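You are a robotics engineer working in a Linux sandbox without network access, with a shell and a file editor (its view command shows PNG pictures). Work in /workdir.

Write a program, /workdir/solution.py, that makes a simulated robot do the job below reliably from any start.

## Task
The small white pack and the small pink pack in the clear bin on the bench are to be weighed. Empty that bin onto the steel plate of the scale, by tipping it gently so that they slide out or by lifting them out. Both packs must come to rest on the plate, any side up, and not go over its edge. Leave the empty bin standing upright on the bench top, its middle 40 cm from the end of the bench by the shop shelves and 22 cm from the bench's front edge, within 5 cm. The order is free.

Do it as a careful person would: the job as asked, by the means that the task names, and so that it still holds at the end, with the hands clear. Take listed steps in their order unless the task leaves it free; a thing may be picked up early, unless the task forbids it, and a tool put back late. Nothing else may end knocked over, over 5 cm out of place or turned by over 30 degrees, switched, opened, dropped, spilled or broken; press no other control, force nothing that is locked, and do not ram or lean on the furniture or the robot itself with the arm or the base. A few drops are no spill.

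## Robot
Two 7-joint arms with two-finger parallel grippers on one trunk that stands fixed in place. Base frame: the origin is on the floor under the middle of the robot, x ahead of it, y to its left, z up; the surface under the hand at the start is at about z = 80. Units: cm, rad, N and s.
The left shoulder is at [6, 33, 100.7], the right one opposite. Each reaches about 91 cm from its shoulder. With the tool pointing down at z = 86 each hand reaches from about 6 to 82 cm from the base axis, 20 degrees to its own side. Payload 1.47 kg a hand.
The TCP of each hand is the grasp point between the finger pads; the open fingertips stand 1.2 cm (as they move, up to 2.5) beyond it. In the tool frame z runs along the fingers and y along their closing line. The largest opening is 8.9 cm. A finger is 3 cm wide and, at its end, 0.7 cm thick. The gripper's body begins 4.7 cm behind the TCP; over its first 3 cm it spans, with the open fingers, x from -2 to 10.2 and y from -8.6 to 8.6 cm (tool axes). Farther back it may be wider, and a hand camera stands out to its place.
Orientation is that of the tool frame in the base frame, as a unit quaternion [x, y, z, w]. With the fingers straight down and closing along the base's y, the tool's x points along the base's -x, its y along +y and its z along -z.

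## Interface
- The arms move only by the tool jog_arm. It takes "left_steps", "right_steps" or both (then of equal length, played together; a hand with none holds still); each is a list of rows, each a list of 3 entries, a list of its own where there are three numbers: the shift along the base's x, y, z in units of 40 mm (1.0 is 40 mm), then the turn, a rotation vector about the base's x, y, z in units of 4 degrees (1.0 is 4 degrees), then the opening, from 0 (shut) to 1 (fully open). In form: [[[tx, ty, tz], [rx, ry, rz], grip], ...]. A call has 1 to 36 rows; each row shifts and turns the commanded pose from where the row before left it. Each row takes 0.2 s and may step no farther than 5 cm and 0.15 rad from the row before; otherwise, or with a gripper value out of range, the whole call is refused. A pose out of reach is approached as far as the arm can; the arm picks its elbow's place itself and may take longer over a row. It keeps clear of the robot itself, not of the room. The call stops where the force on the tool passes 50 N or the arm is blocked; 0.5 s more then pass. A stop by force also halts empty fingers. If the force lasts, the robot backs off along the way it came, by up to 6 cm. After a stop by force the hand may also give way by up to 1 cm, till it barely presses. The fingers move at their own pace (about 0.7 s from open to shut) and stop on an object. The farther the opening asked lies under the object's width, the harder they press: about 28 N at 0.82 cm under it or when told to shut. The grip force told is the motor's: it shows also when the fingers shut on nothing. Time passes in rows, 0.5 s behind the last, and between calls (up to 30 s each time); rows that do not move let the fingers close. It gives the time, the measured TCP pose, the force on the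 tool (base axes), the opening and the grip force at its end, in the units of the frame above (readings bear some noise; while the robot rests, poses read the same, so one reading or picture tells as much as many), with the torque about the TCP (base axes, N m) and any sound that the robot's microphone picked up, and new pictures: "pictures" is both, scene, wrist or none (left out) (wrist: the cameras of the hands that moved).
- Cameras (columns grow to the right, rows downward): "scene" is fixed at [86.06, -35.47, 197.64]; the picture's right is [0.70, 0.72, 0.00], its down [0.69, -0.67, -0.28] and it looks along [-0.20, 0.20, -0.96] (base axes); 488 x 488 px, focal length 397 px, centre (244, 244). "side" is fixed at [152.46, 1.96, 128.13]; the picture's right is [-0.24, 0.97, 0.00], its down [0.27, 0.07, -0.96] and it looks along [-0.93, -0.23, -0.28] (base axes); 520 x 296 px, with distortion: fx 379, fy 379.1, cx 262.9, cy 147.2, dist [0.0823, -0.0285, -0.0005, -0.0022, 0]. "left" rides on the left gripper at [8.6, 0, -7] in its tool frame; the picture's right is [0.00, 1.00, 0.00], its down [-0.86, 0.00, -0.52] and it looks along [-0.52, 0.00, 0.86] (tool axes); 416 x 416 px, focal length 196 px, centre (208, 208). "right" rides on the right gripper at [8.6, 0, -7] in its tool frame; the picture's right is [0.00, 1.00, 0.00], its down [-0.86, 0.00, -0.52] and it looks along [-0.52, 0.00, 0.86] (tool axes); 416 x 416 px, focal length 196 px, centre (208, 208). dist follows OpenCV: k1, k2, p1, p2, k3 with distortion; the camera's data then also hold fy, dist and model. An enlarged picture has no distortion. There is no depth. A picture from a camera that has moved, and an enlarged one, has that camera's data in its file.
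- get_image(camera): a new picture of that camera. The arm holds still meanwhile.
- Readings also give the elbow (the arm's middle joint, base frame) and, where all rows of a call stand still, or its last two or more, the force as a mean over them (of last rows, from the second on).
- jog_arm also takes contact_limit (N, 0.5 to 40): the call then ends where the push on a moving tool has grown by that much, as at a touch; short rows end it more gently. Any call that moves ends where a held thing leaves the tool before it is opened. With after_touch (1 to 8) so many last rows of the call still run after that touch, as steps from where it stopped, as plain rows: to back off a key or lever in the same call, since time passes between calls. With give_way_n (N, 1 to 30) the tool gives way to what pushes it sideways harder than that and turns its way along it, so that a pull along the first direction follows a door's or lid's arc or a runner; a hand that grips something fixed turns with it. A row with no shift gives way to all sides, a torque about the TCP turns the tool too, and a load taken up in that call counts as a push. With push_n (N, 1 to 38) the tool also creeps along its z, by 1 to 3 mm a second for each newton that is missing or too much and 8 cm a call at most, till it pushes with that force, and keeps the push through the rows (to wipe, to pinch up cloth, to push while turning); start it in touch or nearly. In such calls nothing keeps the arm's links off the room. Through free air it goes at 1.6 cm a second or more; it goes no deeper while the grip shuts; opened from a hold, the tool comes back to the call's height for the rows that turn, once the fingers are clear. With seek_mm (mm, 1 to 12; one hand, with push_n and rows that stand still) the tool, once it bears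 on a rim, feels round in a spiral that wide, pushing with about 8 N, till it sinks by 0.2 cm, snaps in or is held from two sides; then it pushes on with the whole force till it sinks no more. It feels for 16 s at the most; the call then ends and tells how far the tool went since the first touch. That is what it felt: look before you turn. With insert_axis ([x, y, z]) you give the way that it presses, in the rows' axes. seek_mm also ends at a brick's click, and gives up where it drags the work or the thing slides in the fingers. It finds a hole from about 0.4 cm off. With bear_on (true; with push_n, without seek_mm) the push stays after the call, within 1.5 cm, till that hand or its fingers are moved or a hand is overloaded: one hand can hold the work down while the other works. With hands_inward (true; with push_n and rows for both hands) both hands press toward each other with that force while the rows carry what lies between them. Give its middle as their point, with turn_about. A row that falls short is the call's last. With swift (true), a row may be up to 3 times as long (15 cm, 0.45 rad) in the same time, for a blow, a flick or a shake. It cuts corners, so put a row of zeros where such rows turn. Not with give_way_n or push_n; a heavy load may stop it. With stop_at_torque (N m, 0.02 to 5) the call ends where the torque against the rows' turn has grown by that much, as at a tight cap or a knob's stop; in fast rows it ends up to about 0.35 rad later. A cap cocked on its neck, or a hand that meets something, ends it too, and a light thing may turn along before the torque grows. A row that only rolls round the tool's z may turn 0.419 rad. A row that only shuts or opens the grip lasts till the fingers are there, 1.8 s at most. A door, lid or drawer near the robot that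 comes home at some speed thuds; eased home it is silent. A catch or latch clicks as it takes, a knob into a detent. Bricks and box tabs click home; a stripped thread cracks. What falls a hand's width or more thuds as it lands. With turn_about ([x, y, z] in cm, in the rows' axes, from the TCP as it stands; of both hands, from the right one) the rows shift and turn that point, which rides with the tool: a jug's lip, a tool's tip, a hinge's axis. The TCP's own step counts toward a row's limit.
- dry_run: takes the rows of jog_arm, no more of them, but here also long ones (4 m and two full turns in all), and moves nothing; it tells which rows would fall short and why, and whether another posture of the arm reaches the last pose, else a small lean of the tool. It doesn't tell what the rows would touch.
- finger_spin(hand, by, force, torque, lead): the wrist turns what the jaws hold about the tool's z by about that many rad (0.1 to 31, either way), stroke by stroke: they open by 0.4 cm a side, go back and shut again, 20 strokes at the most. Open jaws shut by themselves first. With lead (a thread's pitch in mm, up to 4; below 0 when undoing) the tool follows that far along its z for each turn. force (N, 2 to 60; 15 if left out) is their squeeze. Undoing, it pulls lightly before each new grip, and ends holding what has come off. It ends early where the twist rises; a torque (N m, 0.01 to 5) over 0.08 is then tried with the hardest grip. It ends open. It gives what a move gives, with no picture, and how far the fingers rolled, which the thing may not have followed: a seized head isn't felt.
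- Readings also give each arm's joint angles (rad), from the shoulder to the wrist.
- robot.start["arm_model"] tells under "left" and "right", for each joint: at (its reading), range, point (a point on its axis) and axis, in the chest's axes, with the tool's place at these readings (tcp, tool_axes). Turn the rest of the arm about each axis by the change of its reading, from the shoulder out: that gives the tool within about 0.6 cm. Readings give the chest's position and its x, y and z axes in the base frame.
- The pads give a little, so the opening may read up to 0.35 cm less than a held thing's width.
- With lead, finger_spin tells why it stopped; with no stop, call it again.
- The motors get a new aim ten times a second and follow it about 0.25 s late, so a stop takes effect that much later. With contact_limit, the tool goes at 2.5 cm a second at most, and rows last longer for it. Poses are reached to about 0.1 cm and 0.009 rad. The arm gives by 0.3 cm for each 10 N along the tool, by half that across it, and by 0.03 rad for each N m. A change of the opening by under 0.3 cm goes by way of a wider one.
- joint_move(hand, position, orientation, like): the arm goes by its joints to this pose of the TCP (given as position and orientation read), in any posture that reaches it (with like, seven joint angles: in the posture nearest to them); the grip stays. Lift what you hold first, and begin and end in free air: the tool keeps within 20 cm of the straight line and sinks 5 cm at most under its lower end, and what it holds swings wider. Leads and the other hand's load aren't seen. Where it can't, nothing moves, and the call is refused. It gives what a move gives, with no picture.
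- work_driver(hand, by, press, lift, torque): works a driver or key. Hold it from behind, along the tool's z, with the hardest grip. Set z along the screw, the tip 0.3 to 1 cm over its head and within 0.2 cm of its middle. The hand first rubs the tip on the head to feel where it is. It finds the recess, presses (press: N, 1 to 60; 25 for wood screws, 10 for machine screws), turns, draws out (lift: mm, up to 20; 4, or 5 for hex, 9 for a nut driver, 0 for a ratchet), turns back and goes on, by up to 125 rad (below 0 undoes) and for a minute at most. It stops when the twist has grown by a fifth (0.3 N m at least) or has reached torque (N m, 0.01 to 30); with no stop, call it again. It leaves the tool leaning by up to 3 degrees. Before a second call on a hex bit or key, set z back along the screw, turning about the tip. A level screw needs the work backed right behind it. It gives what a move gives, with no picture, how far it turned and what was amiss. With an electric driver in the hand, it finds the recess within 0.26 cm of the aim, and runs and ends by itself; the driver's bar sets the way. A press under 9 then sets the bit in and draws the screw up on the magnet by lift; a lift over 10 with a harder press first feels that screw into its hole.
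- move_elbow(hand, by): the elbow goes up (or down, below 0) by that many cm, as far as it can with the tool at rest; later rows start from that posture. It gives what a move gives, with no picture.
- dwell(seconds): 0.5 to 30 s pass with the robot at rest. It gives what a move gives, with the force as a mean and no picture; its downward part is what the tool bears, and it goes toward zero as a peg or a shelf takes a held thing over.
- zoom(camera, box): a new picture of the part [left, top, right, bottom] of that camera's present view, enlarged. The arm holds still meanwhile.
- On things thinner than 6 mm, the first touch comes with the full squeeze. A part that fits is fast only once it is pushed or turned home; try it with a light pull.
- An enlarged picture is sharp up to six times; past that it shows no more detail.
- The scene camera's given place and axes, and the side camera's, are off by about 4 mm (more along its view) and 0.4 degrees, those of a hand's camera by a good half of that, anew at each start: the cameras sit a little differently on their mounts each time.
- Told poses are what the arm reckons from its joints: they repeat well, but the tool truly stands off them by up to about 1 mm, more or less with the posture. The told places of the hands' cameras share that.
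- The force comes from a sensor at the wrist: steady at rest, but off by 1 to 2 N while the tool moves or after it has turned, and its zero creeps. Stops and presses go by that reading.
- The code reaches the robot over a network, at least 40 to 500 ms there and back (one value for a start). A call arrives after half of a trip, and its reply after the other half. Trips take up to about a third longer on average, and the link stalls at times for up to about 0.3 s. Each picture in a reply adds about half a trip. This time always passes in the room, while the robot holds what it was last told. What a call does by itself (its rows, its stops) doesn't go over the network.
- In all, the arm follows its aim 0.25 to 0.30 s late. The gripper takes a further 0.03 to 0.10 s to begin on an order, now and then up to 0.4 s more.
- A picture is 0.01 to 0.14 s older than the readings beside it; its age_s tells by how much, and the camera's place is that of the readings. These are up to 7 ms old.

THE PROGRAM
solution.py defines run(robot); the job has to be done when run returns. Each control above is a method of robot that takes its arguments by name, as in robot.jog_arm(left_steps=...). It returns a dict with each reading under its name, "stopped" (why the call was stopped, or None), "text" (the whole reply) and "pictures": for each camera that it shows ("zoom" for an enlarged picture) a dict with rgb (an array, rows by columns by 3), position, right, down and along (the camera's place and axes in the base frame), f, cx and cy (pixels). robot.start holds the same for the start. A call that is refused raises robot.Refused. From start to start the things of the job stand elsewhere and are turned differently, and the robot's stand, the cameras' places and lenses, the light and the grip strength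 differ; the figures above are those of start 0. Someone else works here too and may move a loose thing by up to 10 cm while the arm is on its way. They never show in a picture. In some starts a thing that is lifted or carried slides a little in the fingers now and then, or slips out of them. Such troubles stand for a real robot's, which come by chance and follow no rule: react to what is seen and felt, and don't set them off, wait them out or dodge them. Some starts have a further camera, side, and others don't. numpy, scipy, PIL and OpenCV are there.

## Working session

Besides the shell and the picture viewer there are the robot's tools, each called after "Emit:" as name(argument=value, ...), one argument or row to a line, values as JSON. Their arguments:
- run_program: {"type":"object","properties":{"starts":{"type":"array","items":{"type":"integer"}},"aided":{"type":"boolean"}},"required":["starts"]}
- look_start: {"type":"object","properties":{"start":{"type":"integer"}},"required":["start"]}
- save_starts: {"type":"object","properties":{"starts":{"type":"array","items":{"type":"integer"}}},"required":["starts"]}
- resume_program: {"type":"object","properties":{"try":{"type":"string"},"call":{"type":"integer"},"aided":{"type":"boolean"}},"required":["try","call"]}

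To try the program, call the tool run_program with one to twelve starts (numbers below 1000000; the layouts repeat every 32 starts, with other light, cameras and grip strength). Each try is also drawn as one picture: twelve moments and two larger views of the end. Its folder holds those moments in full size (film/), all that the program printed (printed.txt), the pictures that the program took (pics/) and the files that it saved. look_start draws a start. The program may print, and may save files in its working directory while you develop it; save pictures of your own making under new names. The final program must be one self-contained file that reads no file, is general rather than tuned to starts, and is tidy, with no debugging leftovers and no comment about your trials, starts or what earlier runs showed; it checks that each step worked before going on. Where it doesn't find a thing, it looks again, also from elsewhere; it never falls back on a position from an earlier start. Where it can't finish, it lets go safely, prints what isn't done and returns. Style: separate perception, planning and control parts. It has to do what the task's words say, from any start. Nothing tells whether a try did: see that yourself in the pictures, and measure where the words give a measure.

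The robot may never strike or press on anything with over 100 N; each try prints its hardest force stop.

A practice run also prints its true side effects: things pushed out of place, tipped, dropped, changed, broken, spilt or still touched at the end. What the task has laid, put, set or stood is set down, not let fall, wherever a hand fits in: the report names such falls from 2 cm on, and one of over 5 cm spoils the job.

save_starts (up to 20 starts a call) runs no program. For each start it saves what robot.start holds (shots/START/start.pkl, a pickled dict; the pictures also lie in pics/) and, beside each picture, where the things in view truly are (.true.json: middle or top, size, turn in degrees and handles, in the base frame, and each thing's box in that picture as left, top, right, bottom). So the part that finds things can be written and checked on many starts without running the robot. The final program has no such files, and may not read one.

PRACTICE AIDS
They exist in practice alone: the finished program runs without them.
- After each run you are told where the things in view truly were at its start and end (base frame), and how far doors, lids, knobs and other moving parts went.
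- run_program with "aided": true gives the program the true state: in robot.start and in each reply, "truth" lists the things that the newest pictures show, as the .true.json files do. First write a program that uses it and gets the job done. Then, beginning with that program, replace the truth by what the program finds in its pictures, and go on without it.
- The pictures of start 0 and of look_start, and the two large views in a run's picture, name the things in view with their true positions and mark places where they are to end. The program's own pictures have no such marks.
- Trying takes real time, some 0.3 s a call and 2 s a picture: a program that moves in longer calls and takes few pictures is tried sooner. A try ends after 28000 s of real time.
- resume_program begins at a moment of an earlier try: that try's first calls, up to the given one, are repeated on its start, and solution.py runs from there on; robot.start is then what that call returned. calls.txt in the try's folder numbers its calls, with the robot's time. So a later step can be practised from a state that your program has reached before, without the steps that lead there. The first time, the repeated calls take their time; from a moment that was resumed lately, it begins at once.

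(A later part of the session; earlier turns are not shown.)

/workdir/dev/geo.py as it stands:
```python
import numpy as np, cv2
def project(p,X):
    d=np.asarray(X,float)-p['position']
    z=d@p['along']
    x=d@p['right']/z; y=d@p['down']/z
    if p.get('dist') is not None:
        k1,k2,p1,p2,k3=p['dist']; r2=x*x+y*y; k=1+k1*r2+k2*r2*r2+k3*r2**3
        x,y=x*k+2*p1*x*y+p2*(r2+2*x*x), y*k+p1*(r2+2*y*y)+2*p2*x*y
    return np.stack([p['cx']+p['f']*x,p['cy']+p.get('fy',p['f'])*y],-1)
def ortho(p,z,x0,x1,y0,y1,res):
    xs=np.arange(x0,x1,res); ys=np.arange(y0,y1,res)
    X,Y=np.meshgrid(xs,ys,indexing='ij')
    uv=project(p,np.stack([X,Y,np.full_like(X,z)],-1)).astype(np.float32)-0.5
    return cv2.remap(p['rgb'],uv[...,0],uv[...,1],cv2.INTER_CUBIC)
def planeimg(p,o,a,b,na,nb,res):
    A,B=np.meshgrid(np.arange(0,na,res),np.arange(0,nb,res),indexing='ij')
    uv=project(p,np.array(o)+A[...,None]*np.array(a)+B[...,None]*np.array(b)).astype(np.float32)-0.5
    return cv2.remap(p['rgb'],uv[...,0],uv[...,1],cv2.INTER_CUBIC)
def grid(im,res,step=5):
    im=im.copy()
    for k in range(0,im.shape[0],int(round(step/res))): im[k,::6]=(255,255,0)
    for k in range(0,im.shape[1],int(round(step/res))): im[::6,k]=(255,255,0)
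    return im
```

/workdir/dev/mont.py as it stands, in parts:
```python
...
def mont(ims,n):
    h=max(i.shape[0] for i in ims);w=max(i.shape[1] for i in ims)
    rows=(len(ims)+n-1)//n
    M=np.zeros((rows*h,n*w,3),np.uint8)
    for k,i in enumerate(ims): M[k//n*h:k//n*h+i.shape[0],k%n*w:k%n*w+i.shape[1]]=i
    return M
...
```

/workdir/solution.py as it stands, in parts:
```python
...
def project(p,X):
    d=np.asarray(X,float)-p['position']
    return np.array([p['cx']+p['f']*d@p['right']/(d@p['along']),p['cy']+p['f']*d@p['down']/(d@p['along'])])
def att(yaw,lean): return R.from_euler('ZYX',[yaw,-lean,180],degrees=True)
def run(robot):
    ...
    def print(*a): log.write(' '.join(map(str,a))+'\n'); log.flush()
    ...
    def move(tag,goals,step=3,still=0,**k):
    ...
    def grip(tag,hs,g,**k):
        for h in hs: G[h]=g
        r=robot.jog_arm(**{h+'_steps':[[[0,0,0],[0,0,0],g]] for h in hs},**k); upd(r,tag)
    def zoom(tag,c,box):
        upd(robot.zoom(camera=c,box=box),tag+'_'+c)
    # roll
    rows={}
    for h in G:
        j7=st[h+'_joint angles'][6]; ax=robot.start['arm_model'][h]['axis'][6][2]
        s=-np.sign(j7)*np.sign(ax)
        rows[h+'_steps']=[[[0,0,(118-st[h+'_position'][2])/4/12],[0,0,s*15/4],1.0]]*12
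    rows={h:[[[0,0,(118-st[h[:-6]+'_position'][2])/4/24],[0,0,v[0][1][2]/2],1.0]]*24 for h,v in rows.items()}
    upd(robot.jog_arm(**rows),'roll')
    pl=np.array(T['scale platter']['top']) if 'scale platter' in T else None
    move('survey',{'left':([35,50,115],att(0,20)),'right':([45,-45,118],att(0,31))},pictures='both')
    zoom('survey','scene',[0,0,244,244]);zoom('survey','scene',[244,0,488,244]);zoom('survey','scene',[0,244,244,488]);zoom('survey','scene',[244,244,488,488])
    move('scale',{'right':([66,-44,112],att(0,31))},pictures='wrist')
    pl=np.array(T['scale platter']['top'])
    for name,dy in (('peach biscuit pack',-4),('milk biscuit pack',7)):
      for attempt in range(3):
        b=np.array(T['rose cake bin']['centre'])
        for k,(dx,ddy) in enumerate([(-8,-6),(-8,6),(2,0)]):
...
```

Emit:
run_program(
  starts=[1,4,10,13,15,22,27,30],
  aided=true,
)

```text
start 1: the program ran to its end; ended at 94 s after 40 calls; force stops 0; side effects: none; picture: runs/006_start1/film.png
truly, at the start (base frame, cm): milk biscuit pack middle [39.0, 9.1, 81.9], turned -90.0 degrees; scale platter top [73.0, -39.0, 89.1], turned -90.0 degrees; peach biscuit pack middle [52.0, 9.1, 81.9], turned -90.0 degrees; rose cake bin middle [44.9, 9.1, 86.2], turned -90.0 degrees; weighing bench top [31.0, -16.0, 80.0], turned -90.0 degrees; bars key middle [54.2, -26.9, 88.0], slid to -0.0 (shut 0.0, open 0.3); bags key middle [54.2, -31.8, 88.0], slid to -0.0 (shut 0.0, open 0.3); calculator middle [32.0, -28.9, 81.0], turned -90.0 degrees; crackers key middle [54.2, -36.8, 88.0], slid to -0.0 (shut 0.0, open 0.3); tare key middle [54.2, -41.7, 88.0], slid to -0.0 (shut 0.0, open 0.3)
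truly, at the end (base frame, cm): milk biscuit pack middle [69.0, -32.0, 90.6], turned -90.0 degrees; scale platter top [73.0, -39.0, 89.1], turned -90.0 degrees; peach biscuit pack middle [69.0, -43.0, 90.6], turned -90.0 degrees; rose cake bin middle [39.0, 34.0, 86.2], turned -90.0 degrees; weighing bench top [31.0, -16.0, 80.0], turned -90.0 degrees
truly, parts that move: bars key slides from 0 (shut) to 3 (open) mm: -0 at the start, -0 to -0 on the way, -0 at the end; bags key slides from 0 (shut) to 3 (open) mm: -0 at the start, -0 to -0 on the way, -0 at the end; crackers key slides from 0 (shut) to 3 (open) mm: -0 at the start, -0 to -0 on the way, -0 at the end; tare key slides from 0 (shut) to 3 (open) mm: -0 at the start, -0 to -0 on the way, -0 at the end; print key slides from 0 (shut) to 3 (open) mm: -0 at the start, -0 to -0 on the way, -0 at the end; scale power switch slides from 0 (shut) to 24 (open) mm: 24 at the start, 24 to 24 on the way, 24 at the end; label roll lid turns from 0 (shut) to 105 (open) degrees: -0 at the start, -0 to -0 on the way, -0 at the end; scale platter slides from -2 (shut) to 6 (open) mm: 0 at the start, 0 to 0.1 on the way, 0 at the end

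start 4: the program ran to its end; ended at 100 s after 40 calls; force stops 0; side effects: none; picture: runs/006_start4/film.png
truly, at the start (base frame, cm): milk biscuit pack middle [49.0, -3.3, 81.9], turned -90.0 degrees; scale platter top [83.0, -44.0, 89.1], turned -90.0 degrees; peach biscuit pack middle [62.0, -3.3, 81.9], turned -90.0 degrees; rose cake bin middle [54.9, -3.3, 86.2], turned -90.0 degrees; weighing bench top [41.0, -21.0, 80.0], turned -90.0 degrees; calculator middle [42.0, -41.3, 81.0], turned -90.0 degrees; bars key middle [64.2, -31.9, 88.0], slid to -0.0 (shut 0.0, open 0.3); bags key middle [64.2, -36.8, 88.0], slid to -0.0 (shut 0.0, open 0.3); crackers key middle [64.2, -41.8, 88.0], slid to -0.0 (shut 0.0, open 0.3)
truly, at the end (base frame, cm): milk biscuit pack middle [79.1, -36.9, 90.6], turned -90.0 degrees; scale platter top [83.0, -44.0, 89.1], turned -90.0 degrees; peach biscuit pack middle [79.1, -47.9, 90.6], turned -90.0 degrees; rose cake bin middle [49.1, 29.0, 86.2], turned -90.0 degrees; weighing bench top [41.0, -21.0, 80.0], turned -90.0 degrees
truly, parts that move: bars key slides from 0 (shut) to 3 (open) mm: -0 at the start, -0 to -0 on the way, -0 at the end; bags key slides from 0 (shut) to 3 (open) mm: -0 at the start, -0 to -0 on the way, -0 at the end; crackers key slides from 0 (shut) to 3 (open) mm: -0 at the start, -0 to -0 on the way, -0 at the end; tare key slides from 0 (shut) to 3 (open) mm: -0 at the start, -0 to -0 on the way, -0 at the end; print key slides from 0 (shut) to 3 (open) mm: -0 at the start, -0 to -0 on the way, -0 at the end; scale power switch slides from 0 (shut) to 24 (open) mm: 24 at the start, 24 to 24 on the way, 24 at the end; label roll lid turns from 0 (shut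) to 105 (open) degrees: -0 at the start, -0 to -0 on the way, -0 at the end; scale platter slides from -2 (shut) to 6 (open) mm: 0 at the start, 0 to 0.1 on the way, 0 at the end

start 10: the program ran to its end; ended at 100 s after 40 calls; force stops 0; side effects: none; picture: runs/006_start10/film.png
truly, at the start (base frame, cm): milk biscuit pack middle [48.5, -12.0, 81.9], turned -90.0 degrees; scale platter top [78.0, -49.0, 89.1], turned -90.0 degrees; peach biscuit pack middle [61.5, -12.0, 81.9], turned -90.0 degrees; rose cake bin middle [54.4, -12.0, 86.2], turned -90.0 degrees; weighing bench top [36.0, -26.0, 80.0], turned -90.0 degrees; bars key middle [59.2, -36.9, 88.0], slid to -0.0 (shut 0.0, open 0.3); bags key middle [59.2, -41.8, 88.0], slid to -0.0 (shut 0.0, open 0.3); crackers key middle [59.2, -46.8, 88.0], slid to -0.0 (shut 0.0, open 0.3); calculator middle [41.5, -50.0, 81.0], turned -90.0 degrees; tare key middle [59.2, -51.7, 88.0], slid to -0.0 (shut 0.0, open 0.3); print key middle [59.2, -56.7, 88.0], slid to -0.0 (shut 0.0, open 0.3)
truly, at the end (base frame, cm): milk biscuit pack middle [74.1, -42.1, 90.6], turned -90.0 degrees; scale platter top [78.0, -49.0, 89.1], turned -90.0 degrees; peach biscuit pack middle [74.0, -53.1, 90.6], turned -90.0 degrees; rose cake bin middle [44.2, 24.0, 86.2], turned -90.0 degrees; weighing bench top [36.0, -26.0, 80.0], turned -90.0 degrees
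truly, parts that move: bars key slides from 0 (shut) to 3 (open) mm: -0 at the start, -0 to -0 on the way, -0 at the end; bags key slides from 0 (shut) to 3 (open) mm: -0 at the start, -0 to -0 on the way, -0 at the end; crackers key slides from 0 (shut) to 3 (open) mm: -0 at the start, -0 to -0 on the way, -0 at the end; tare key slides from 0 (shut) to 3 (open) mm: -0 at the start, -0 to -0 on the way, -0 at the end; print key slides from 0 (shut) to 3 (open) mm: -0 at the start, -0 to -0 on the way, -0 at the end; scale power switch slides from 0 (shut) to 24 (open) mm: 24 at the start, 24 to 24 on the way, 24 at the end; label roll lid turns from 0 (shut) to 105 (open) degrees: -0 at the start, -0 to -0 on the way, -0 at the end; scale platter slides from -2 (shut) to 6 (open) mm: 0 at the start, 0 to 0.1 on the way, 0 at the end

start 13: the program ran to its end; ended at 100 s after 40 calls; force stops 0; side effects: none; picture: runs/006_start13/film.png
truly, at the start (base frame, cm): milk biscuit pack middle [49.0, 13.4, 81.9], turned -90.0 degrees; scale platter top [83.0, -39.0, 89.1], turned -90.0 degrees; peach biscuit pack middle [62.0, 13.4, 81.9], turned -90.0 degrees; rose cake bin middle [54.9, 13.4, 86.2], turned -90.0 degrees; weighing bench top [41.0, -16.0, 80.0], turned -90.0 degrees; calculator middle [42.0, -24.6, 81.0], turned -90.0 degrees; bars key middle [64.2, -26.8, 88.0], slid to -0.0 (shut 0.0, open 0.3); bags key middle [64.2, -31.8, 88.0], slid to -0.0 (shut 0.0, open 0.3); crackers key middle [64.2, -36.7, 88.0], slid to -0.0 (shut 0.0, open 0.3)
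truly, at the end (base frame, cm): milk biscuit pack middle [79.0, -32.1, 90.6], turned -90.0 degrees; scale platter top [83.0, -39.0, 89.1], turned -90.0 degrees; peach biscuit pack middle [79.0, -43.0, 90.6], turned -90.0 degrees; rose cake bin middle [49.1, 34.0, 86.2], turned -90.0 degrees; weighing bench top [41.0, -16.0, 80.0], turned -90.0 degrees
truly, parts that move: bars key slides from 0 (shut) to 3 (open) mm: -0 at the start, -0 to -0 on the way, -0 at the end; bags key slides from 0 (shut) to 3 (open) mm: -0 at the start, -0 to -0 on the way, -0 at the end; crackers key slides from 0 (shut) to 3 (open) mm: -0 at the start, -0 to -0 on the way, -0 at the end; print key slides from 0 (shut) to 3 (open) mm: -0 at the start, -0 to -0 on the way, -0 at the end; tare key slides from 0 (shut) to 3 (open) mm: -0 at the start, -0 to -0 on the way, -0 at the end; scale power switch slides from 0 (shut) to 24 (open) mm: 24 at the start, 24 to 24 on the way, 24 at the end; label roll lid turns from 0 (shut) to 105 (open) degrees: -0 at the start, -0 to -0 on the way, -0 at the end; right carton flap turns from 0 (shut) to 270 (open) degrees: 12 at the start, 12 to 12 on the way, 12 at the end

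start 15: the program ran to its end; ended at 108 s after 40 calls; force stops 0; side effects: none; picture: runs/006_start15/film.png
truly, at the start (base frame, cm): milk biscuit pack middle [49.0, 4.5, 81.9], turned -90.0 degrees; scale platter top [83.0, -49.0, 89.1], turned -90.0 degrees; peach biscuit pack middle [62.0, 4.5, 81.9], turned -90.0 degrees; rose cake bin middle [54.9, 4.5, 86.2], turned -90.0 degrees; weighing bench top [41.0, -26.0, 80.0], turned -90.0 degrees; calculator middle [42.0, -33.5, 81.0], turned -90.0 degrees
truly, at the end (base frame, cm): milk biscuit pack middle [79.1, -41.9, 90.6], turned -90.0 degrees; scale platter top [83.0, -49.0, 89.1], turned -90.0 degrees; peach biscuit pack middle [79.1, -52.9, 90.6], turned -90.0 degrees; rose cake bin middle [49.0, 24.0, 86.2], turned -90.0 degrees; weighing bench top [41.0, -26.0, 80.0], turned -90.0 degrees
truly, parts that move: crackers key slides from 0 (shut) to 3 (open) mm: -0 at the start, -0 to -0 on the way, -0 at the end; bags key slides from 0 (shut) to 3 (open) mm: -0 at the start, -0 to -0 on the way, -0 at the end; tare key slides from 0 (shut) to 3 (open) mm: -0 at the start, -0 to -0 on the way, -0 at the end; bars key slides from 0 (shut) to 3 (open) mm: -0 at the start, -0 to -0 on the way, -0 at the end; print key slides from 0 (shut) to 3 (open) mm: -0 at the start, -0 to -0 on the way, -0 at the end; scale power switch slides from 0 (shut) to 24 (open) mm: 24 at the start, 24 to 24 on the way, 24 at the end; label roll lid turns from 0 (shut) to 105 (open) degrees: -0 at the start, -0 to -0 on the way, -0 at the end; scale platter slides from -2 (shut) to 6 (open) mm: 0 at the start, 0 to 0.1 on the way, 0 at the end

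start 22: the program ran to its end; ended at 117 s after 40 calls; force stops 0; side effects: none; picture: runs/006_start22/film.png
truly, at the start (base frame, cm): milk biscuit pack middle [39.0, 0.9, 81.9], turned -90.0 degrees; scale platter top [73.0, -49.0, 89.1], turned -90.0 degrees; peach biscuit pack middle [52.0, 0.9, 81.9], turned -90.0 degrees; rose cake bin middle [44.9, 0.9, 86.2], turned -90.0 degrees; weighing bench top [31.0, -26.0, 80.0], turned -90.0 degrees; bars key middle [54.2, -36.9, 88.0], slid to -0.0 (shut 0.0, open 0.3); bags key middle [54.2, -41.8, 88.0], slid to -0.0 (shut 0.0, open 0.3); calculator middle [32.0, -37.1, 81.0], turned -90.0 degrees; crackers key middle [54.2, -46.8, 88.0], slid to -0.0 (shut 0.0, open 0.3); tare key middle [54.2, -51.7, 88.0], slid to -0.0 (shut 0.0, open 0.3); print key middle [54.2, -56.7, 88.0], slid to -0.0 (shut 0.0, open 0.3)
truly, at the end (base frame, cm): milk biscuit pack middle [69.2, -41.9, 90.6], turned -90.0 degrees; scale platter top [73.0, -49.0, 89.1], turned -90.0 degrees; peach biscuit pack middle [68.9, -53.1, 90.6], turned -90.0 degrees; rose cake bin middle [39.1, 24.0, 86.2], turned -90.0 degrees; weighing bench top [31.0, -26.0, 80.0], turned -90.0 degrees
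truly, parts that move: bars key slides from 0 (shut) to 3 (open) mm: -0 at the start, -0 to -0 on the way, -0 at the end; bags key slides from 0 (shut) to 3 (open) mm: -0 at the start, -0 to -0 on the way, -0 at the end; crackers key slides from 0 (shut) to 3 (open) mm: -0 at the start, -0 to -0 on the way, -0 at the end; tare key slides from 0 (shut) to 3 (open) mm: -0 at the start, -0 to -0 on the way, -0 at the end; print key slides from 0 (shut) to 3 (open) mm: -0 at the start, -0 to -0 on the way, -0 at the end; scale power switch slides from 0 (shut) to 24 (open) mm: 24 at the start, 24 to 24 on the way, 24 at the end; label roll lid turns from 0 (shut) to 105 (open) degrees: -0 at the start, -0 to -0 on the way, -0 at the end; scale platter slides from -2 (shut) to 6 (open) mm: 0 at the start, 0 to 0.1 on the way, 0 at the end

start 27: the program ran to its end; ended at 112 s after 40 calls; force stops 0; side effects: none; picture: runs/006_start27/film.png
truly, at the start (base frame, cm): milk biscuit pack middle [39.0, 16.0, 81.9], turned -90.0 degrees; scale platter top [73.0, -39.0, 89.1], turned -90.0 degrees; peach biscuit pack middle [52.0, 16.0, 81.9], turned -90.0 degrees; rose cake bin middle [44.9, 16.0, 86.2], turned -90.0 degrees; weighing bench top [31.0, -16.0, 80.0], turned -90.0 degrees; bars key middle [54.2, -26.9, 88.0], slid to -0.0 (shut 0.0, open 0.3); calculator middle [32.0, -22.0, 81.0], turned -90.0 degrees; bags key middle [54.2, -31.8, 88.0], slid to -0.0 (shut 0.0, open 0.3); crackers key middle [54.2, -36.8, 88.0], slid to -0.0 (shut 0.0, open 0.3)
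truly, at the end (base frame, cm): milk biscuit pack middle [69.0, -32.0, 90.6], turned -90.0 degrees; scale platter top [73.0, -39.0, 89.1], turned -90.0 degrees; peach biscuit pack middle [69.0, -43.2, 90.6], turned -90.0 degrees; rose cake bin middle [39.0, 34.0, 86.2], turned -90.0 degrees; weighing bench top [31.0, -16.0, 80.0], turned -90.0 degrees
truly, parts that move: bars key slides from 0 (shut) to 3 (open) mm: -0 at the start, -0 to -0 on the way, -0 at the end; bags key slides from 0 (shut) to 3 (open) mm: -0 at the start, -0 to -0 on the way, -0 at the end; crackers key slides from 0 (shut) to 3 (open) mm: -0 at the start, -0 to -0 on the way, -0 at the end; print key slides from 0 (shut) to 3 (open) mm: -0 at the start, -0 to -0 on the way, -0 at the end; tare key slides from 0 (shut) to 3 (open) mm: -0 at the start, -0 to -0 on the way, -0 at the end; scale power switch slides from 0 (shut) to 24 (open) mm: 24 at the start, 24 to 24 on the way, 24 at the end; label roll lid turns from 0 (shut) to 105 (open) degrees: -0 at the start, -0 to -0 on the way, -0 at the end; scale platter slides from -2 (shut) to 6 (open) mm: 0 at the start, 0 to 0.1 on the way, 0 at the end

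start 30: the program ran to its end; ended at 100 s after 40 calls; force stops 0; side effects: none; picture: runs/006_start30/film.png
truly, at the start (base frame, cm): milk biscuit pack middle [39.0, -15.6, 81.9], turned -90.0 degrees; scale platter top [73.0, -49.0, 89.1], turned -90.0 degrees; peach biscuit pack middle [52.0, -15.6, 81.9], turned -90.0 degrees; rose cake bin middle [44.9, -15.6, 86.2], turned -90.0 degrees; weighing bench top [31.0, -26.0, 80.0], turned -90.0 degrees; bags key middle [54.2, -41.8, 88.0], slid to -0.0 (shut 0.0, open 0.3); crackers key middle [54.2, -46.8, 88.0], slid to -0.0 (shut 0.0, open 0.3); bars key middle [54.2, -36.9, 88.0], slid to -0.0 (shut 0.0, open 0.3); tare key middle [54.2, -51.7, 88.0], slid to -0.0 (shut 0.0, open 0.3); print key middle [54.2, -56.7, 88.0], slid to -0.0 (shut 0.0, open 0.3); scale power switch middle [55.4, -61.3, 88.5], slid to 2.4 (shut 0.0, open 2.4); price scale middle [71.1, -54.0, 99.2], turned -90.0 degrees; scale platter middle [73.0, -49.0, 88.9], slid to 0.0 (shut -0.2, open 0.6); calculator middle [32.0, -53.6, 81.0], turned -90.0 degrees; label roll lid middle [55.9, -70.1, 88.2], turned to -0.0 degrees (shut 0.0, open 105.0); label roll middle [57.4, -69.7, 84.1], turned -90.0 degrees
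truly, at the end (base frame, cm): milk biscuit pack middle [68.9, -42.0, 90.6], turned -90.0 degrees; scale platter top [73.0, -49.0, 89.1], turned -90.0 degrees; peach biscuit pack middle [69.0, -52.9, 90.6], turned -90.0 degrees; rose cake bin middle [39.0, 24.5, 86.2], turned -90.0 degrees; weighing bench top [31.0, -26.0, 80.0], turned -90.0 degrees
truly, parts that move: bags key slides from 0 (shut) to 3 (open) mm: -0 at the start, -0 to -0 on the way, -0 at the end; crackers key slides from 0 (shut) to 3 (open) mm: -0 at the start, -0 to -0 on the way, -0 at the end; bars key slides from 0 (shut) to 3 (open) mm: -0 at the start, -0 to -0 on the way, -0 at the end; tare key slides from 0 (shut) to 3 (open) mm: -0 at the start, -0 to -0 on the way, -0 at the end; print key slides from 0 (shut) to 3 (open) mm: -0 at the start, -0 to -0 on the way, -0 at the end; scale power switch slides from 0 (shut) to 24 (open) mm: 24 at the start, 24 to 24 on the way, 24 at the end; scale platter slides from -2 (shut) to 6 (open) mm: 0 at the start, 0 to 0.1 on the way, 0 at the end; label roll lid turns from 0 (shut) to 105 (open) degrees: -0 at the start, -0 to -0 on the way, -0 at the end
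```

```bash
cd /workdir; cat > dev/trace.py <<'E'
import sys,re
for d in sys.argv[1:]:
    print('==',d); last={}
    L=open(d+'/log.txt').read().split('\n'); tag=''
    for l in L:
        if l.startswith('     >>'):
            if 'changed by as much' not in l: print('   ',tag,l[:220])
        elif l.startswith('       ['):
            for n,c,y,t in eval(l):
                if n in('milk','peac','rose'):
                    if n in last and max(abs(a-b) for a,b in zip(c,last[n]))>0.35 and tag not in('lift','carry','lower','liftbin','carrybin','lowerbin'): print('   ',tag,n,last[n],'->',c,y,t)
                    if tag in('lift','carry','lower') and c[2]>86.5 and n!='rose' and (n not in last or c!=last[n]): print('   ',tag,n,'rel',[round(a-b,1) for a,b in zip(c,rp)],y,t,end=';')
                    last[n]=c
        elif l:
            tag=l.split()[0]; rp=eval(re.search(r"\('r', (\[.*?\])",l).group(1))
            if tag in('carrybin',): print('\n   ',re.findall(r"\('(.)', \[.*?\], (.*?), (.*?), (\[.*?\])",l))
E
python3 dev/trace.py runs/006_start{1,4,10,13,15,22,27,30} | sed 's/    */ /g'
```

```text
== runs/006_start1
 lift peac rel [0.0, -0.0, -1.3] -90.0 90; carry peac rel [-0.0, 0.1, -1.3] -90.0 90; lower peac rel [0.0, 0.0, -1.3] -90.0 90; lift milk rel [-0.1, -0.0, -1.2] -89.0 90; carry milk rel [-0.1, -0.0, -1.3] -89.0 90; lower milk rel [-0.1, -0.0, -1.3] -90.0 90;
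 [('l', '0.4', '26.4', '[-0.5, -6.0, -4.4]'), ('r', '0.4', '26.7', '[0.3, 5.6, -4.0]')]
== runs/006_start4
 lift peac rel [0.1, -0.0, -1.3] -90.0 90; carry peac rel [0.1, -0.0, -1.3] -90.0 90; lower peac rel [0.1, 0.0, -1.3] -90.0 90; lift milk rel [0.1, 0.0, -1.4] -90.0 90; carry milk rel [0.1, 0.0, -1.3] -90.0 90; lower milk rel [0.0, 0.1, -1.3] -90.0 90;
 [('l', '0.4', '26.3', '[1.6, -4.9, -4.3]'), ('r', '0.4', '25.7', '[-1.4, 4.6, -4.4]')]
== runs/006_start10
 lift peac rel [0.1, -0.0, -1.2] -90.0 90; carry peac rel [-0.0, -0.1, -1.1] -90.0 90; lower peac rel [-0.0, -0.0, -1.2] -90.0 90; lift milk rel [0.1, -0.1, -1.2] -90.0 90; carry milk rel [0.1, -0.0, -1.2] -90.0 90; lower milk rel [0.1, -0.0, -1.2] -90.0 90;
 [('l', '0.4', '26.1', '[-0.8, -4.4, -4.2]'), ('r', '0.4', '25.7', '[1.3, 4.0, -4.2]')]
== runs/006_start13
 lift peac rel [-0.0, -0.1, -1.2] -90.0 90; carry peac rel [-0.1, -0.0, -1.2] -90.0 90; lower peac rel [-0.1, -0.0, -1.2] -90.0 90; lift milk rel [0.0, -0.1, -1.2] -90.0 91; carry milk rel [-0.1, -0.0, -1.2] -90.0 90; lower milk rel [-0.0, -0.1, -1.2] -90.0 90;
 [('l', '0.4', '21.1', '[-0.4, -3.1, -4.1]'), ('r', '0.4', '21.3', '[0.0, 3.3, -4.3]')]
== runs/006_start15
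 lift peac rel [0.0, 0.0, -1.2] -90.0 90; carry peac rel [0.0, 0.1, -1.5] -90.0 88; lower peac rel [0.0, 0.1, -1.5] -90.0 88; lift milk rel [0.1, 0.0, -1.2] -90.0 89; carry milk rel [0.0, 0.1, -1.5] -89.0 88; lower milk rel [0.1, 0.1, -1.5] -90.0 88;
 [('l', '0.39', '19.9', '[0.8, 0.7, -4.1]'), ('r', '0.39', '20.4', '[-1.0, -0.7, -4.0]')]
== runs/006_start22
 lift peac rel [-0.1, -0.0, -1.6] -90.0 88; carry peac rel [-0.1, -0.0, -1.6] -89.0 87; lower peac rel [-0.1, -0.1, -1.6] -90.0 88; lift milk rel [0.0, -0.0, -1.2] -90.0 90; carry milk rel [0.1, -0.0, -2.0] -90.0 83; lower milk rel [0.1, 0.0, -2.4] -90.0 80;
 [('l', '0.39', '25.1', '[-0.8, -2.8, -2.7]'), ('r', '0.39', '25.3', '[1.0, 2.8, -5.5]')]
== runs/006_start27
 lift peac rel [0.0, -0.0, -1.2] -90.0 90; carry peac rel [-0.1, -0.0, -1.2] -90.0 90; lower peac rel [-0.1, -0.1, -1.2] -90.0 90; lift milk rel [0.0, -0.1, -1.2] -91.0 90; carry milk rel [0.0, -0.1, -1.2] -90.0 90; lower milk rel [-0.0, -0.0, -1.2] -90.0 90;
 [('l', '0.39', '26.2', '[-0.9, -5.2, -4.1]'), ('r', '0.39', '26.9', '[0.8, 4.9, -4.2]')]
== runs/006_start30
 lift peac rel [0.0, 0.0, -1.3] -90.0 90; carry peac rel [0.0, -0.1, -1.4] -90.0 89; lower peac rel [0.0, -0.0, -1.5] -90.0 89; lift milk rel [-0.1, 0.0, -1.2] -90.0 90; carry milk rel [-0.0, -0.0, -1.3] -89.0 90; lower milk rel [-0.1, 0.0, -1.2] -90.0 90;
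 [('l', '0.45', '26.7', '[-1.1, -2.5, -10.8]'), ('r', '0.45', '26.3', '[1.3, 2.7, 2.5]')]
```

```bash
cd /workdir; cat > dev/t2.py <<'E'
import pickle,sys
sys.path.insert(0,'dev')
from geo import *; from mont import mont
ims=[]
for s in [4,13,22,30]:
    P=pickle.load(open(f'runs/006_start{s}/rec.pkl','rb'))
    def get(tag,c,k=0): return [p for t,cc,p,T in P if t==tag and cc==c][k]['rgb'][:,:,::-1]
    ims+= [get('survey','left'),get('scale','right'),get('bin2','right'),get('pre','right',1),get('up','right',1)]
cv2.imwrite('dev/o.png',cv2.resize(mont(ims,5),None,fx=0.9,fy=0.9,interpolation=cv2.INTER_AREA))
E
python3 dev/t2.py
```

```text
(no output)
```

View /workdir/dev/o.png

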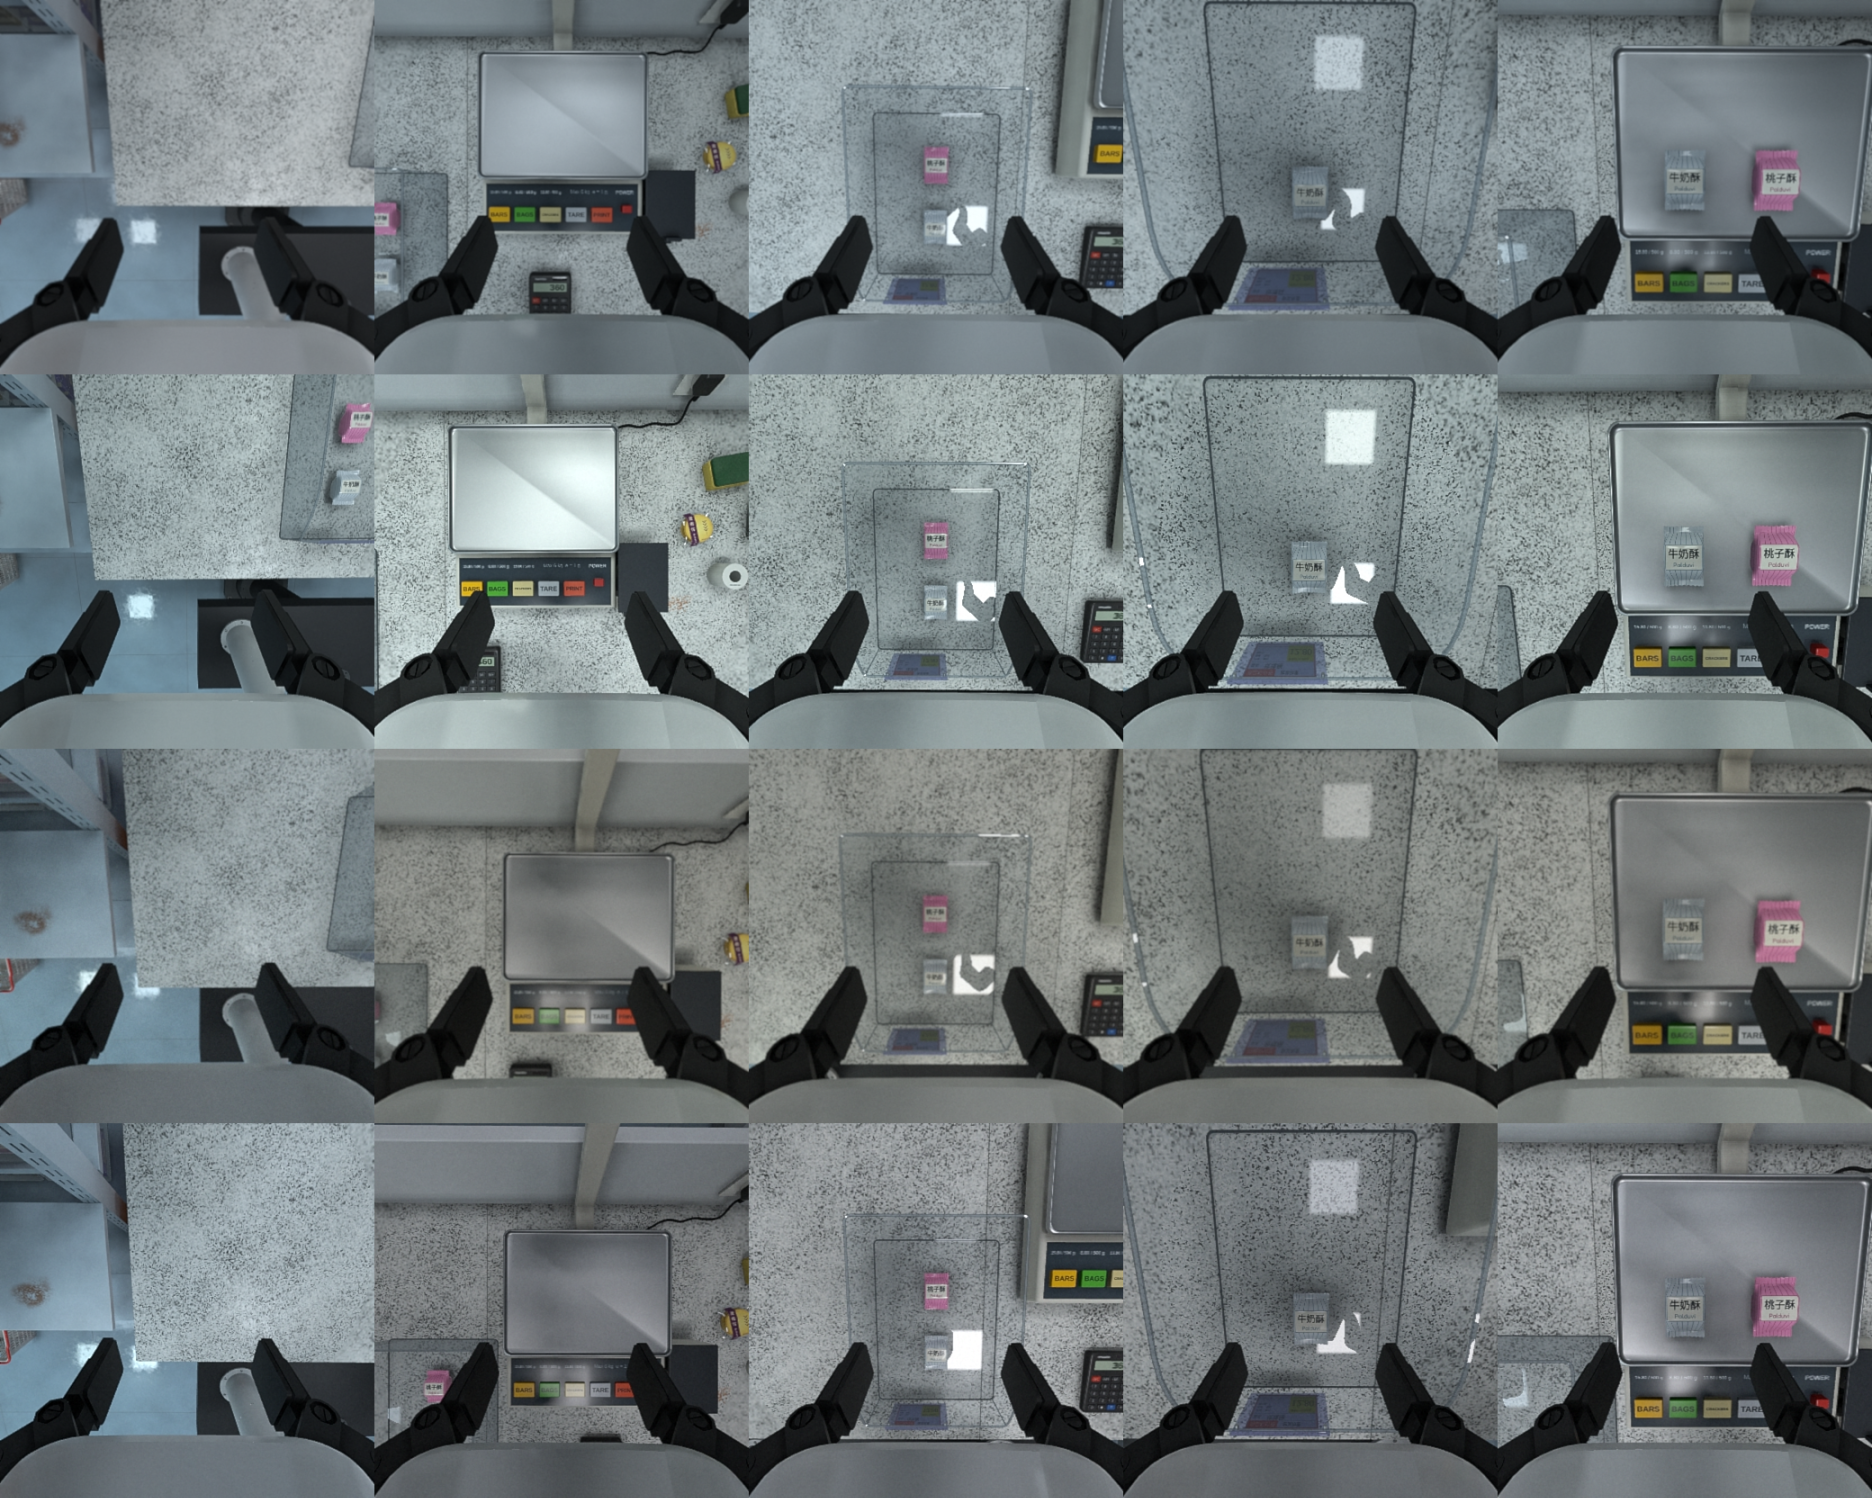

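```bash
cd /workdir; cat > dev/t3.py <<'E'
import pickle,sys,time,itertools
sys.path.insert(0,'dev')
from geo import *; from mont import mont
res=0.15
def feat(p,z,b):
    im=ortho(p,z,b[0]-22,b[0]+22,b[1]-17,b[1]+17,res).astype(np.float32)
    g=np.log(im.mean(2)+10)
    return cv2.GaussianBlur(g,(0,0),0.7)-cv2.GaussianBlur(g,(0,0),2.5),im
def ncc(a,b,s=4):
    G=lambda x:cv2.GaussianBlur(x,(0,0),s)
    return G(a*b)/np.sqrt((G(a*a)+2e-5)*(G(b*b)+2e-5))
ims=[]
for s in [4,13,22,30]:
    P=pickle.load(open(f'runs/006_start{s}/rec.pkl','rb'))
    V=[[ (p,T) for t,cc,p,T in P if t==tag and cc=='right'][0] for tag in('bin0','bin1','bin2')]
    b=V[0][1]['rose cake bin']['centre']
    zs=np.arange(79.4,85,0.3); C=[];t0=time.time()
    for z in zs:
        F=[feat(p,z,b)[0] for p,T in V]
        N=np.sort([ncc(F[i],F[j]) for i,j in itertools.combinations(range(3),2)],0)
        C.append(N)
    C=np.array(C); print(time.time()-t0)
    M=C.mean(1); X=C[:,2]
    print([round(float(np.median(M[k])),2) for k in range(6)])
    col=lambda a:cv2.applyColorMap(np.clip(a*255,0,255).astype(np.uint8),cv2.COLORMAP_TURBO)
    ims+=[feat(V[2][0],82,b)[1][:,:,::-1].astype(np.uint8),col(M.argmax(0)/len(zs)),col(M.max(0)),col(X[1:4].max(0)),col(M[8:15].max(0)),col(0.5+0.5*(M[8:15].max(0)-X[1:4].max(0)))]
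cv2.imwrite('dev/o.png',mont(ims,6))
E
python3 dev/t3.py
```

```text
0.7538425922393799
[0.71, 0.66, 0.49, 0.3, 0.12, -0.01]
0.626183271408081
[0.6, 0.76, 0.77, 0.61, 0.34, 0.11]
0.6038267612457275
[0.37, 0.58, 0.73, 0.75, 0.65, 0.46]
0.6050515174865723
[0.78, 0.73, 0.51, 0.27, 0.07, -0.06]
```

View /workdir/dev/o.png

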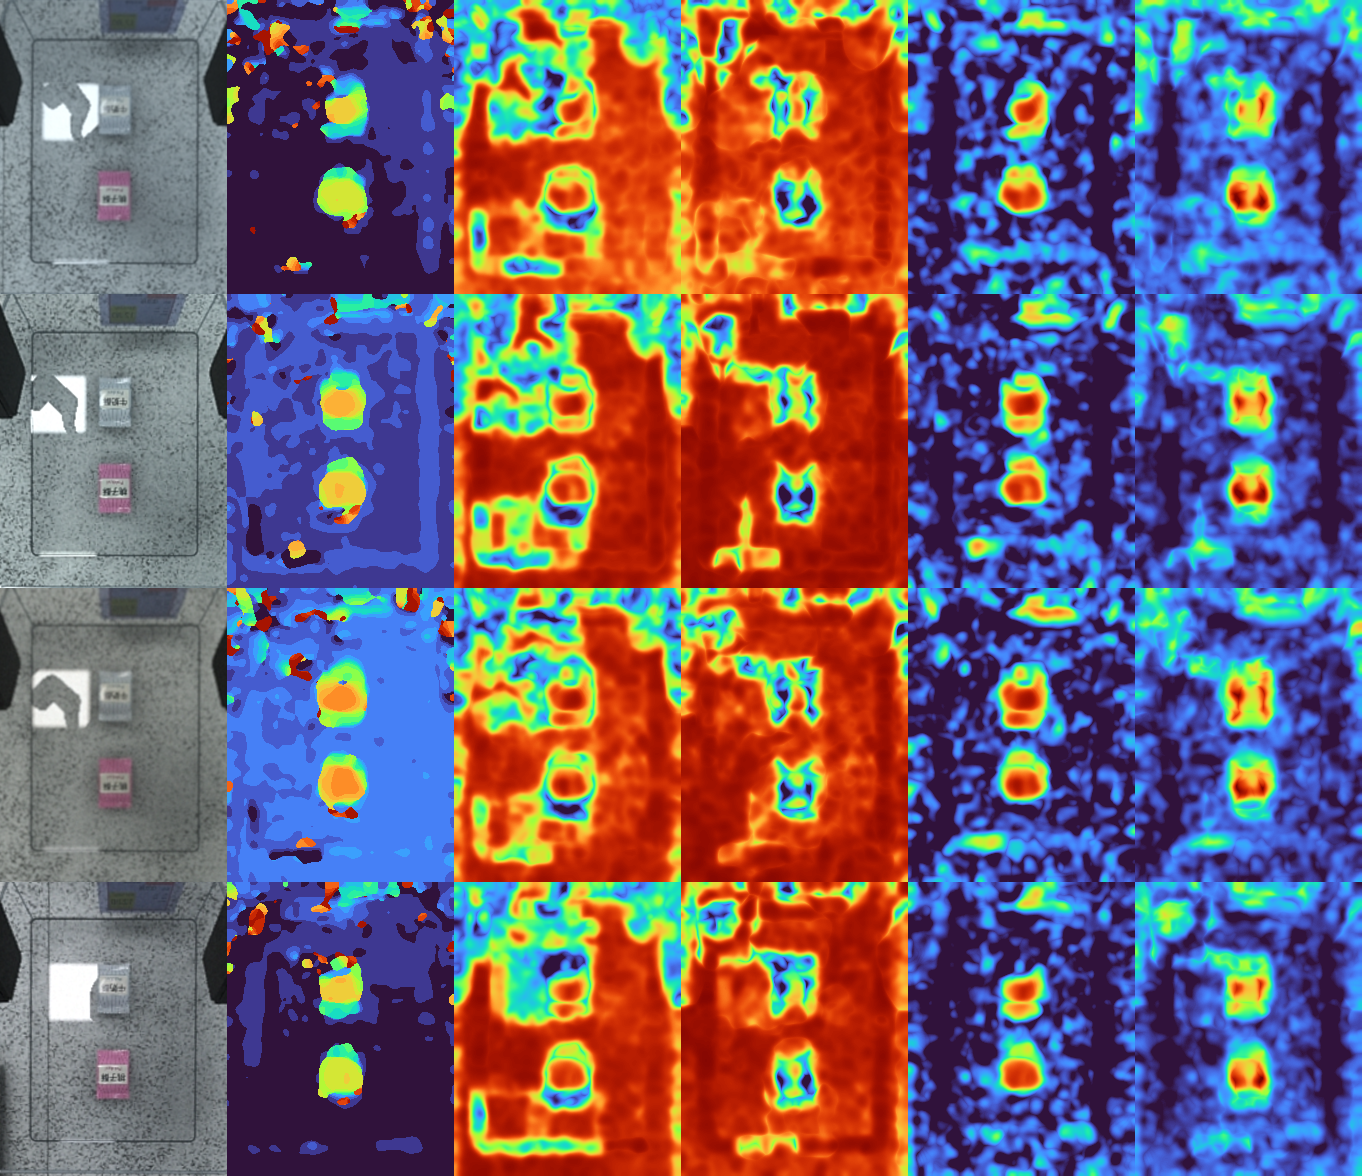

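```bash
cd /workdir; cp solution.py dev/aided_v1.py; python3 - <<'E'
s=open('solution.py').read()
head=s[:s.index("    pl=np.array(T['scale platter']['top']) if")]
body='''
    import random
    rnd=random.Random(int(robot.start['left_position'][0]*100))
    def zoomat(tag,c,p,X,h):
        u=project(p,X); zoom(tag,c,[u[0]-h,u[1]-h,u[0]+h,u[1]+h])
    def scan(tag,c,rad):
        for k,(dx,dy) in enumerate([(-9,-5),(-9,5),(0,0)]):
            cam=np.array([c[0]+dx,c[1]+dy,c[2]+30]); A=att(0,25)
            move(tag,{'right':(cam-A.apply([8.6,0,-7]),A)})
            A=R.from_quat(st['right_orientation'])
            p=dict(position=np.array(st['right_position'])+A.apply([8.6,0,-7]),right=A.apply([0,1,0]),down=A.apply([-.856,0,-.517]),along=A.apply([-.517,0,.856]),f=195.8,cx=208,cy=208)
            zoomat(tag,'right',p,c,rad*196/30)
    move('survey',{'left':([35,50,115],att(0,20)),'right':([60,-5,110],att(0,0))},pictures='both')
    if not hasattr(run,'x'):
        sd=robot.start['pictures']['side']
        zoomat('g0','side',sd,[60,-5,119],65)
        grip('g',['right'],0.55); zoomat('g1','side',sd,[60,-5,119],65)
        grip('g',['right'],0.0); zoomat('g2','side',sd,[60,-5,119],65)
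        grip('g',['right'],1.0)
        move('g',{'right':([60,-5,110],att(90,0))}); zoomat('g3','side',sd,[60,-5,119],65)
    move('scale',{'right':([60,-44,115],att(0,25))},pictures='wrist')
    pl=np.array(T['scale platter']['top']); b=np.array(T['rose cake bin']['centre'])
    scan('bin',[b[0],b[1],80],22)
    spots={'milk biscuit pack':[([b[0]-6,b[1],80.4],'bin'),([pl[0]-26,pl[1]+5,80],'x'),([b[0]+25,pl[1]+28,80],'bench'),([pl[0]-3,pl[1]+6,89.1],'plate')],
           'peach biscuit pack':[([b[0]+4,b[1],80.4],'bin'),([pl[0]-3,pl[1]-6,89.1],'plate')]}
    for name in ('peach biscuit pack','milk biscuit pack'):
      for (sp,kind) in spots[name]:
        if kind=='x': continue
        if kind=='bench': sp=[min(sp[0],pl[0]-2),pl[1]+27,80]
        if kind=='bench' and sp[0]<b[0]+24: continue
        t=T[name]; c=np.array(t['centre']); yaw=(t['yaw']+180)%180-90
        print('PACK',t)
        move('pre',{'right':([c[0],c[1],98],att(yaw,15))})
        move('down',{'right':([c[0],c[1],t['foot_top_z'][0]+2.7],att(yaw,15))},step=1,contact_limit=6)
        grip('close',['right'],0.0)
        move('lift',{'right':([c[0],c[1],100],att(yaw,15))},step=2,pictures='wrist')
        if st['right_opening']<2:
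            grip('open',['right'],1.0); continue
        y2=rnd.uniform(-70,70); ln=rnd.choice([15,15,60,75]) if kind!='plate' else 20
        move('carry',{'right':([sp[0],sp[1],100],att(y2/ (1 if ln<30 else 3),ln))})
        if kind=='plate': move('low',{'right':([sp[0],sp[1],96],att(y2,ln))})
        grip('open',['right'],1.0)
        move('x',{'right':([sp[0]-5,sp[1],105],att(0,25))},pictures='wrist')
        c=np.array(T[name]['centre'])
        scan('pack',[c[0]+rnd.uniform(-2,2),c[1]+rnd.uniform(-2,2),c[2]-1.5],11)
        if kind=='bin': scan('bin',[b[0],b[1],80],22)
    scan('plate',[pl[0]-4,pl[1],89],20)
    pickle.dump(pics,open('rec.pkl','wb'))
'''
open('solution.py','w').write(head+body)
E
```

```text
(no output)
```

Emit:
run_program(
  starts=[101,54],
  aided=true,
)

```text
start 101: the program crashed; ended at 9 s after 3 calls; force stops 0; side effects: none; picture: runs/007_start101/film.png
truly, at the start (base frame, cm): milk biscuit pack middle [49.0, 2.0, 81.9], turned -90.0 degrees; scale platter top [83.0, -44.0, 89.1], turned -90.0 degrees; peach biscuit pack middle [62.0, 2.0, 81.9], turned -90.0 degrees; rose cake bin middle [54.9, 2.0, 86.2], turned -90.0 degrees; weighing bench top [41.0, -21.0, 80.0], turned -90.0 degrees; calculator middle [42.0, -36.0, 81.0], turned -90.0 degrees; bars key middle [64.2, -31.9, 88.0], slid to -0.0 (shut 0.0, open 0.3); bags key middle [64.2, -36.8, 88.0], slid to -0.0 (shut 0.0, open 0.3); crackers key middle [64.2, -41.8, 88.0], slid to -0.0 (shut 0.0, open 0.3)
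truly, at the end (base frame, cm): milk biscuit pack middle [49.0, 2.0, 81.9], turned -90.0 degrees; scale platter top [83.0, -44.0, 89.1], turned -90.0 degrees; peach biscuit pack middle [62.0, 2.0, 81.9], turned -90.0 degrees; rose cake bin middle [54.9, 2.0, 86.2], turned -90.0 degrees; weighing bench top [41.0, -21.0, 80.0], turned -90.0 degrees; bars key middle [64.2, -31.9, 88.0], slid to -0.0 (shut 0.0, open 0.3); bags key middle [64.2, -36.8, 88.0], slid to -0.0 (shut 0.0, open 0.3); crackers key middle [64.2, -41.8, 88.0], slid to -0.0 (shut 0.0, open 0.3)
truly, parts that move: bars key slides from 0 (shut) to 3 (open) mm: -0 at the start, -0 to -0 on the way, -0 at the end; bags key slides from 0 (shut) to 3 (open) mm: -0 at the start, -0 to -0 on the way, -0 at the end; crackers key slides from 0 (shut) to 3 (open) mm: -0 at the start, -0 to -0 on the way, -0 at the end
Traceback (most recent call last):
  File "solution.py", line 61, in run
    zoomat('g0','side',sd,[60,-5,119],65)
    ~~~~~~^^^^^^^^^^^^^^^^^^^^^^^^^^^^^^^
  File "solution.py", line 50, in zoomat
    u=project(p,X); zoom(tag,c,[u[0]-h,u[1]-h,u[0]+h,u[1]+h])
                    ~~~~^^^^^^^^^^^^^^^^^^^^^^^^^^^^^^^^^^^^^
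  File "solution.py", line 37, in zoom
    upd(robot.zoom(camera=c,box=box),tag+'_'+c)
        ~~~~~~~~~~^^^^^^^^^^^^^^^^^^
Refused: -4.643220627415971 is not a number from 0 to 296

start 54: the program crashed; ended at 27 s after 13 calls; force stops 0; side effects: none; picture: runs/007_start54/film.png
truly, at the start (base frame, cm): milk biscuit pack middle [39.0, 0.9, 81.9], turned -90.0 degrees; scale platter top [73.0, -49.0, 89.1], turned -90.0 degrees; peach biscuit pack middle [52.0, 0.9, 81.9], turned -90.0 degrees; rose cake bin middle [44.9, 0.9, 86.2], turned -90.0 degrees; weighing bench top [31.0, -26.0, 80.0], turned -90.0 degrees; bars key middle [54.2, -36.9, 88.0], slid to -0.0 (shut 0.0, open 0.3); calculator middle [32.0, -37.1, 81.0], turned -90.0 degrees; bags key middle [54.2, -41.8, 88.0], slid to -0.0 (shut 0.0, open 0.3); crackers key middle [54.2, -46.8, 88.0], slid to -0.0 (shut 0.0, open 0.3)
truly, at the end (base frame, cm): milk biscuit pack middle [39.0, 0.9, 81.9], turned -90.0 degrees; scale platter top [73.0, -49.0, 89.1], turned -90.0 degrees; peach biscuit pack middle [52.0, 0.9, 81.9], turned -90.0 degrees; rose cake bin middle [44.9, 0.9, 86.2], turned -90.0 degrees; weighing bench top [31.0, -26.0, 80.0], turned -90.0 degrees; calculator middle [32.0, -37.1, 81.0], turned -90.0 degrees; bars key middle [54.2, -36.9, 88.0], slid to -0.0 (shut 0.0, open 0.3)
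truly, parts that move: bars key slides from 0 (shut) to 3 (open) mm: -0 at the start, -0 to -0 on the way, -0 at the end; bags key slides from 0 (shut) to 3 (open) mm: -0 at the start, -0 to -0 on the way, -0 at the end; crackers key slides from 0 (shut) to 3 (open) mm: -0 at the start, -0 to -0 on the way, -0 at the end; tare key slides from 0 (shut) to 3 (open) mm: -0 at the start, -0 to -0 on the way, -0 at the end; scale platter slides from -2 (shut) to 6 (open) mm: 0 at the start, 0 to 0 on the way, 0 at the end; print key slides from 0 (shut) to 3 (open) mm: -0 at the start, -0 to -0 on the way, -0 at the end; scale power switch slides from 0 (shut) to 24 (open) mm: 24 at the start, 24 to 24 on the way, 24 at the end; label roll lid turns from 0 (shut) to 105 (open) degrees: -0 at the start, -0 to -0 on the way, -0 at the end
Traceback (most recent call last):
  File "solution.py", line 68, in run
    scan('bin',[b[0],b[1],80],22)
    ~~~~^^^^^^^^^^^^^^^^^^^^^^^^^
  File "solution.py", line 57, in scan
    zoomat(tag,'right',p,c,rad*196/30)
    ~~~~~~^^^^^^^^^^^^^^^^^^^^^^^^^^^^
  File "solution.py", line 50, in zoomat
    u=project(p,X); zoom(tag,c,[u[0]-h,u[1]-h,u[0]+h,u[1]+h])
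                    ~~~~^^^^^^^^^^^^^^^^^^^^^^^^^^^^^^^^^^^^^
  File "solution.py", line 37, in zoom
    upd(robot.zoom(camera=c,box=box),tag+'_'+c)
        ~~~~~~~~~~^^^^^^^^^^^^^^^^^^
Refused: -17.79273325795387 is not a number from 0 to 416
```

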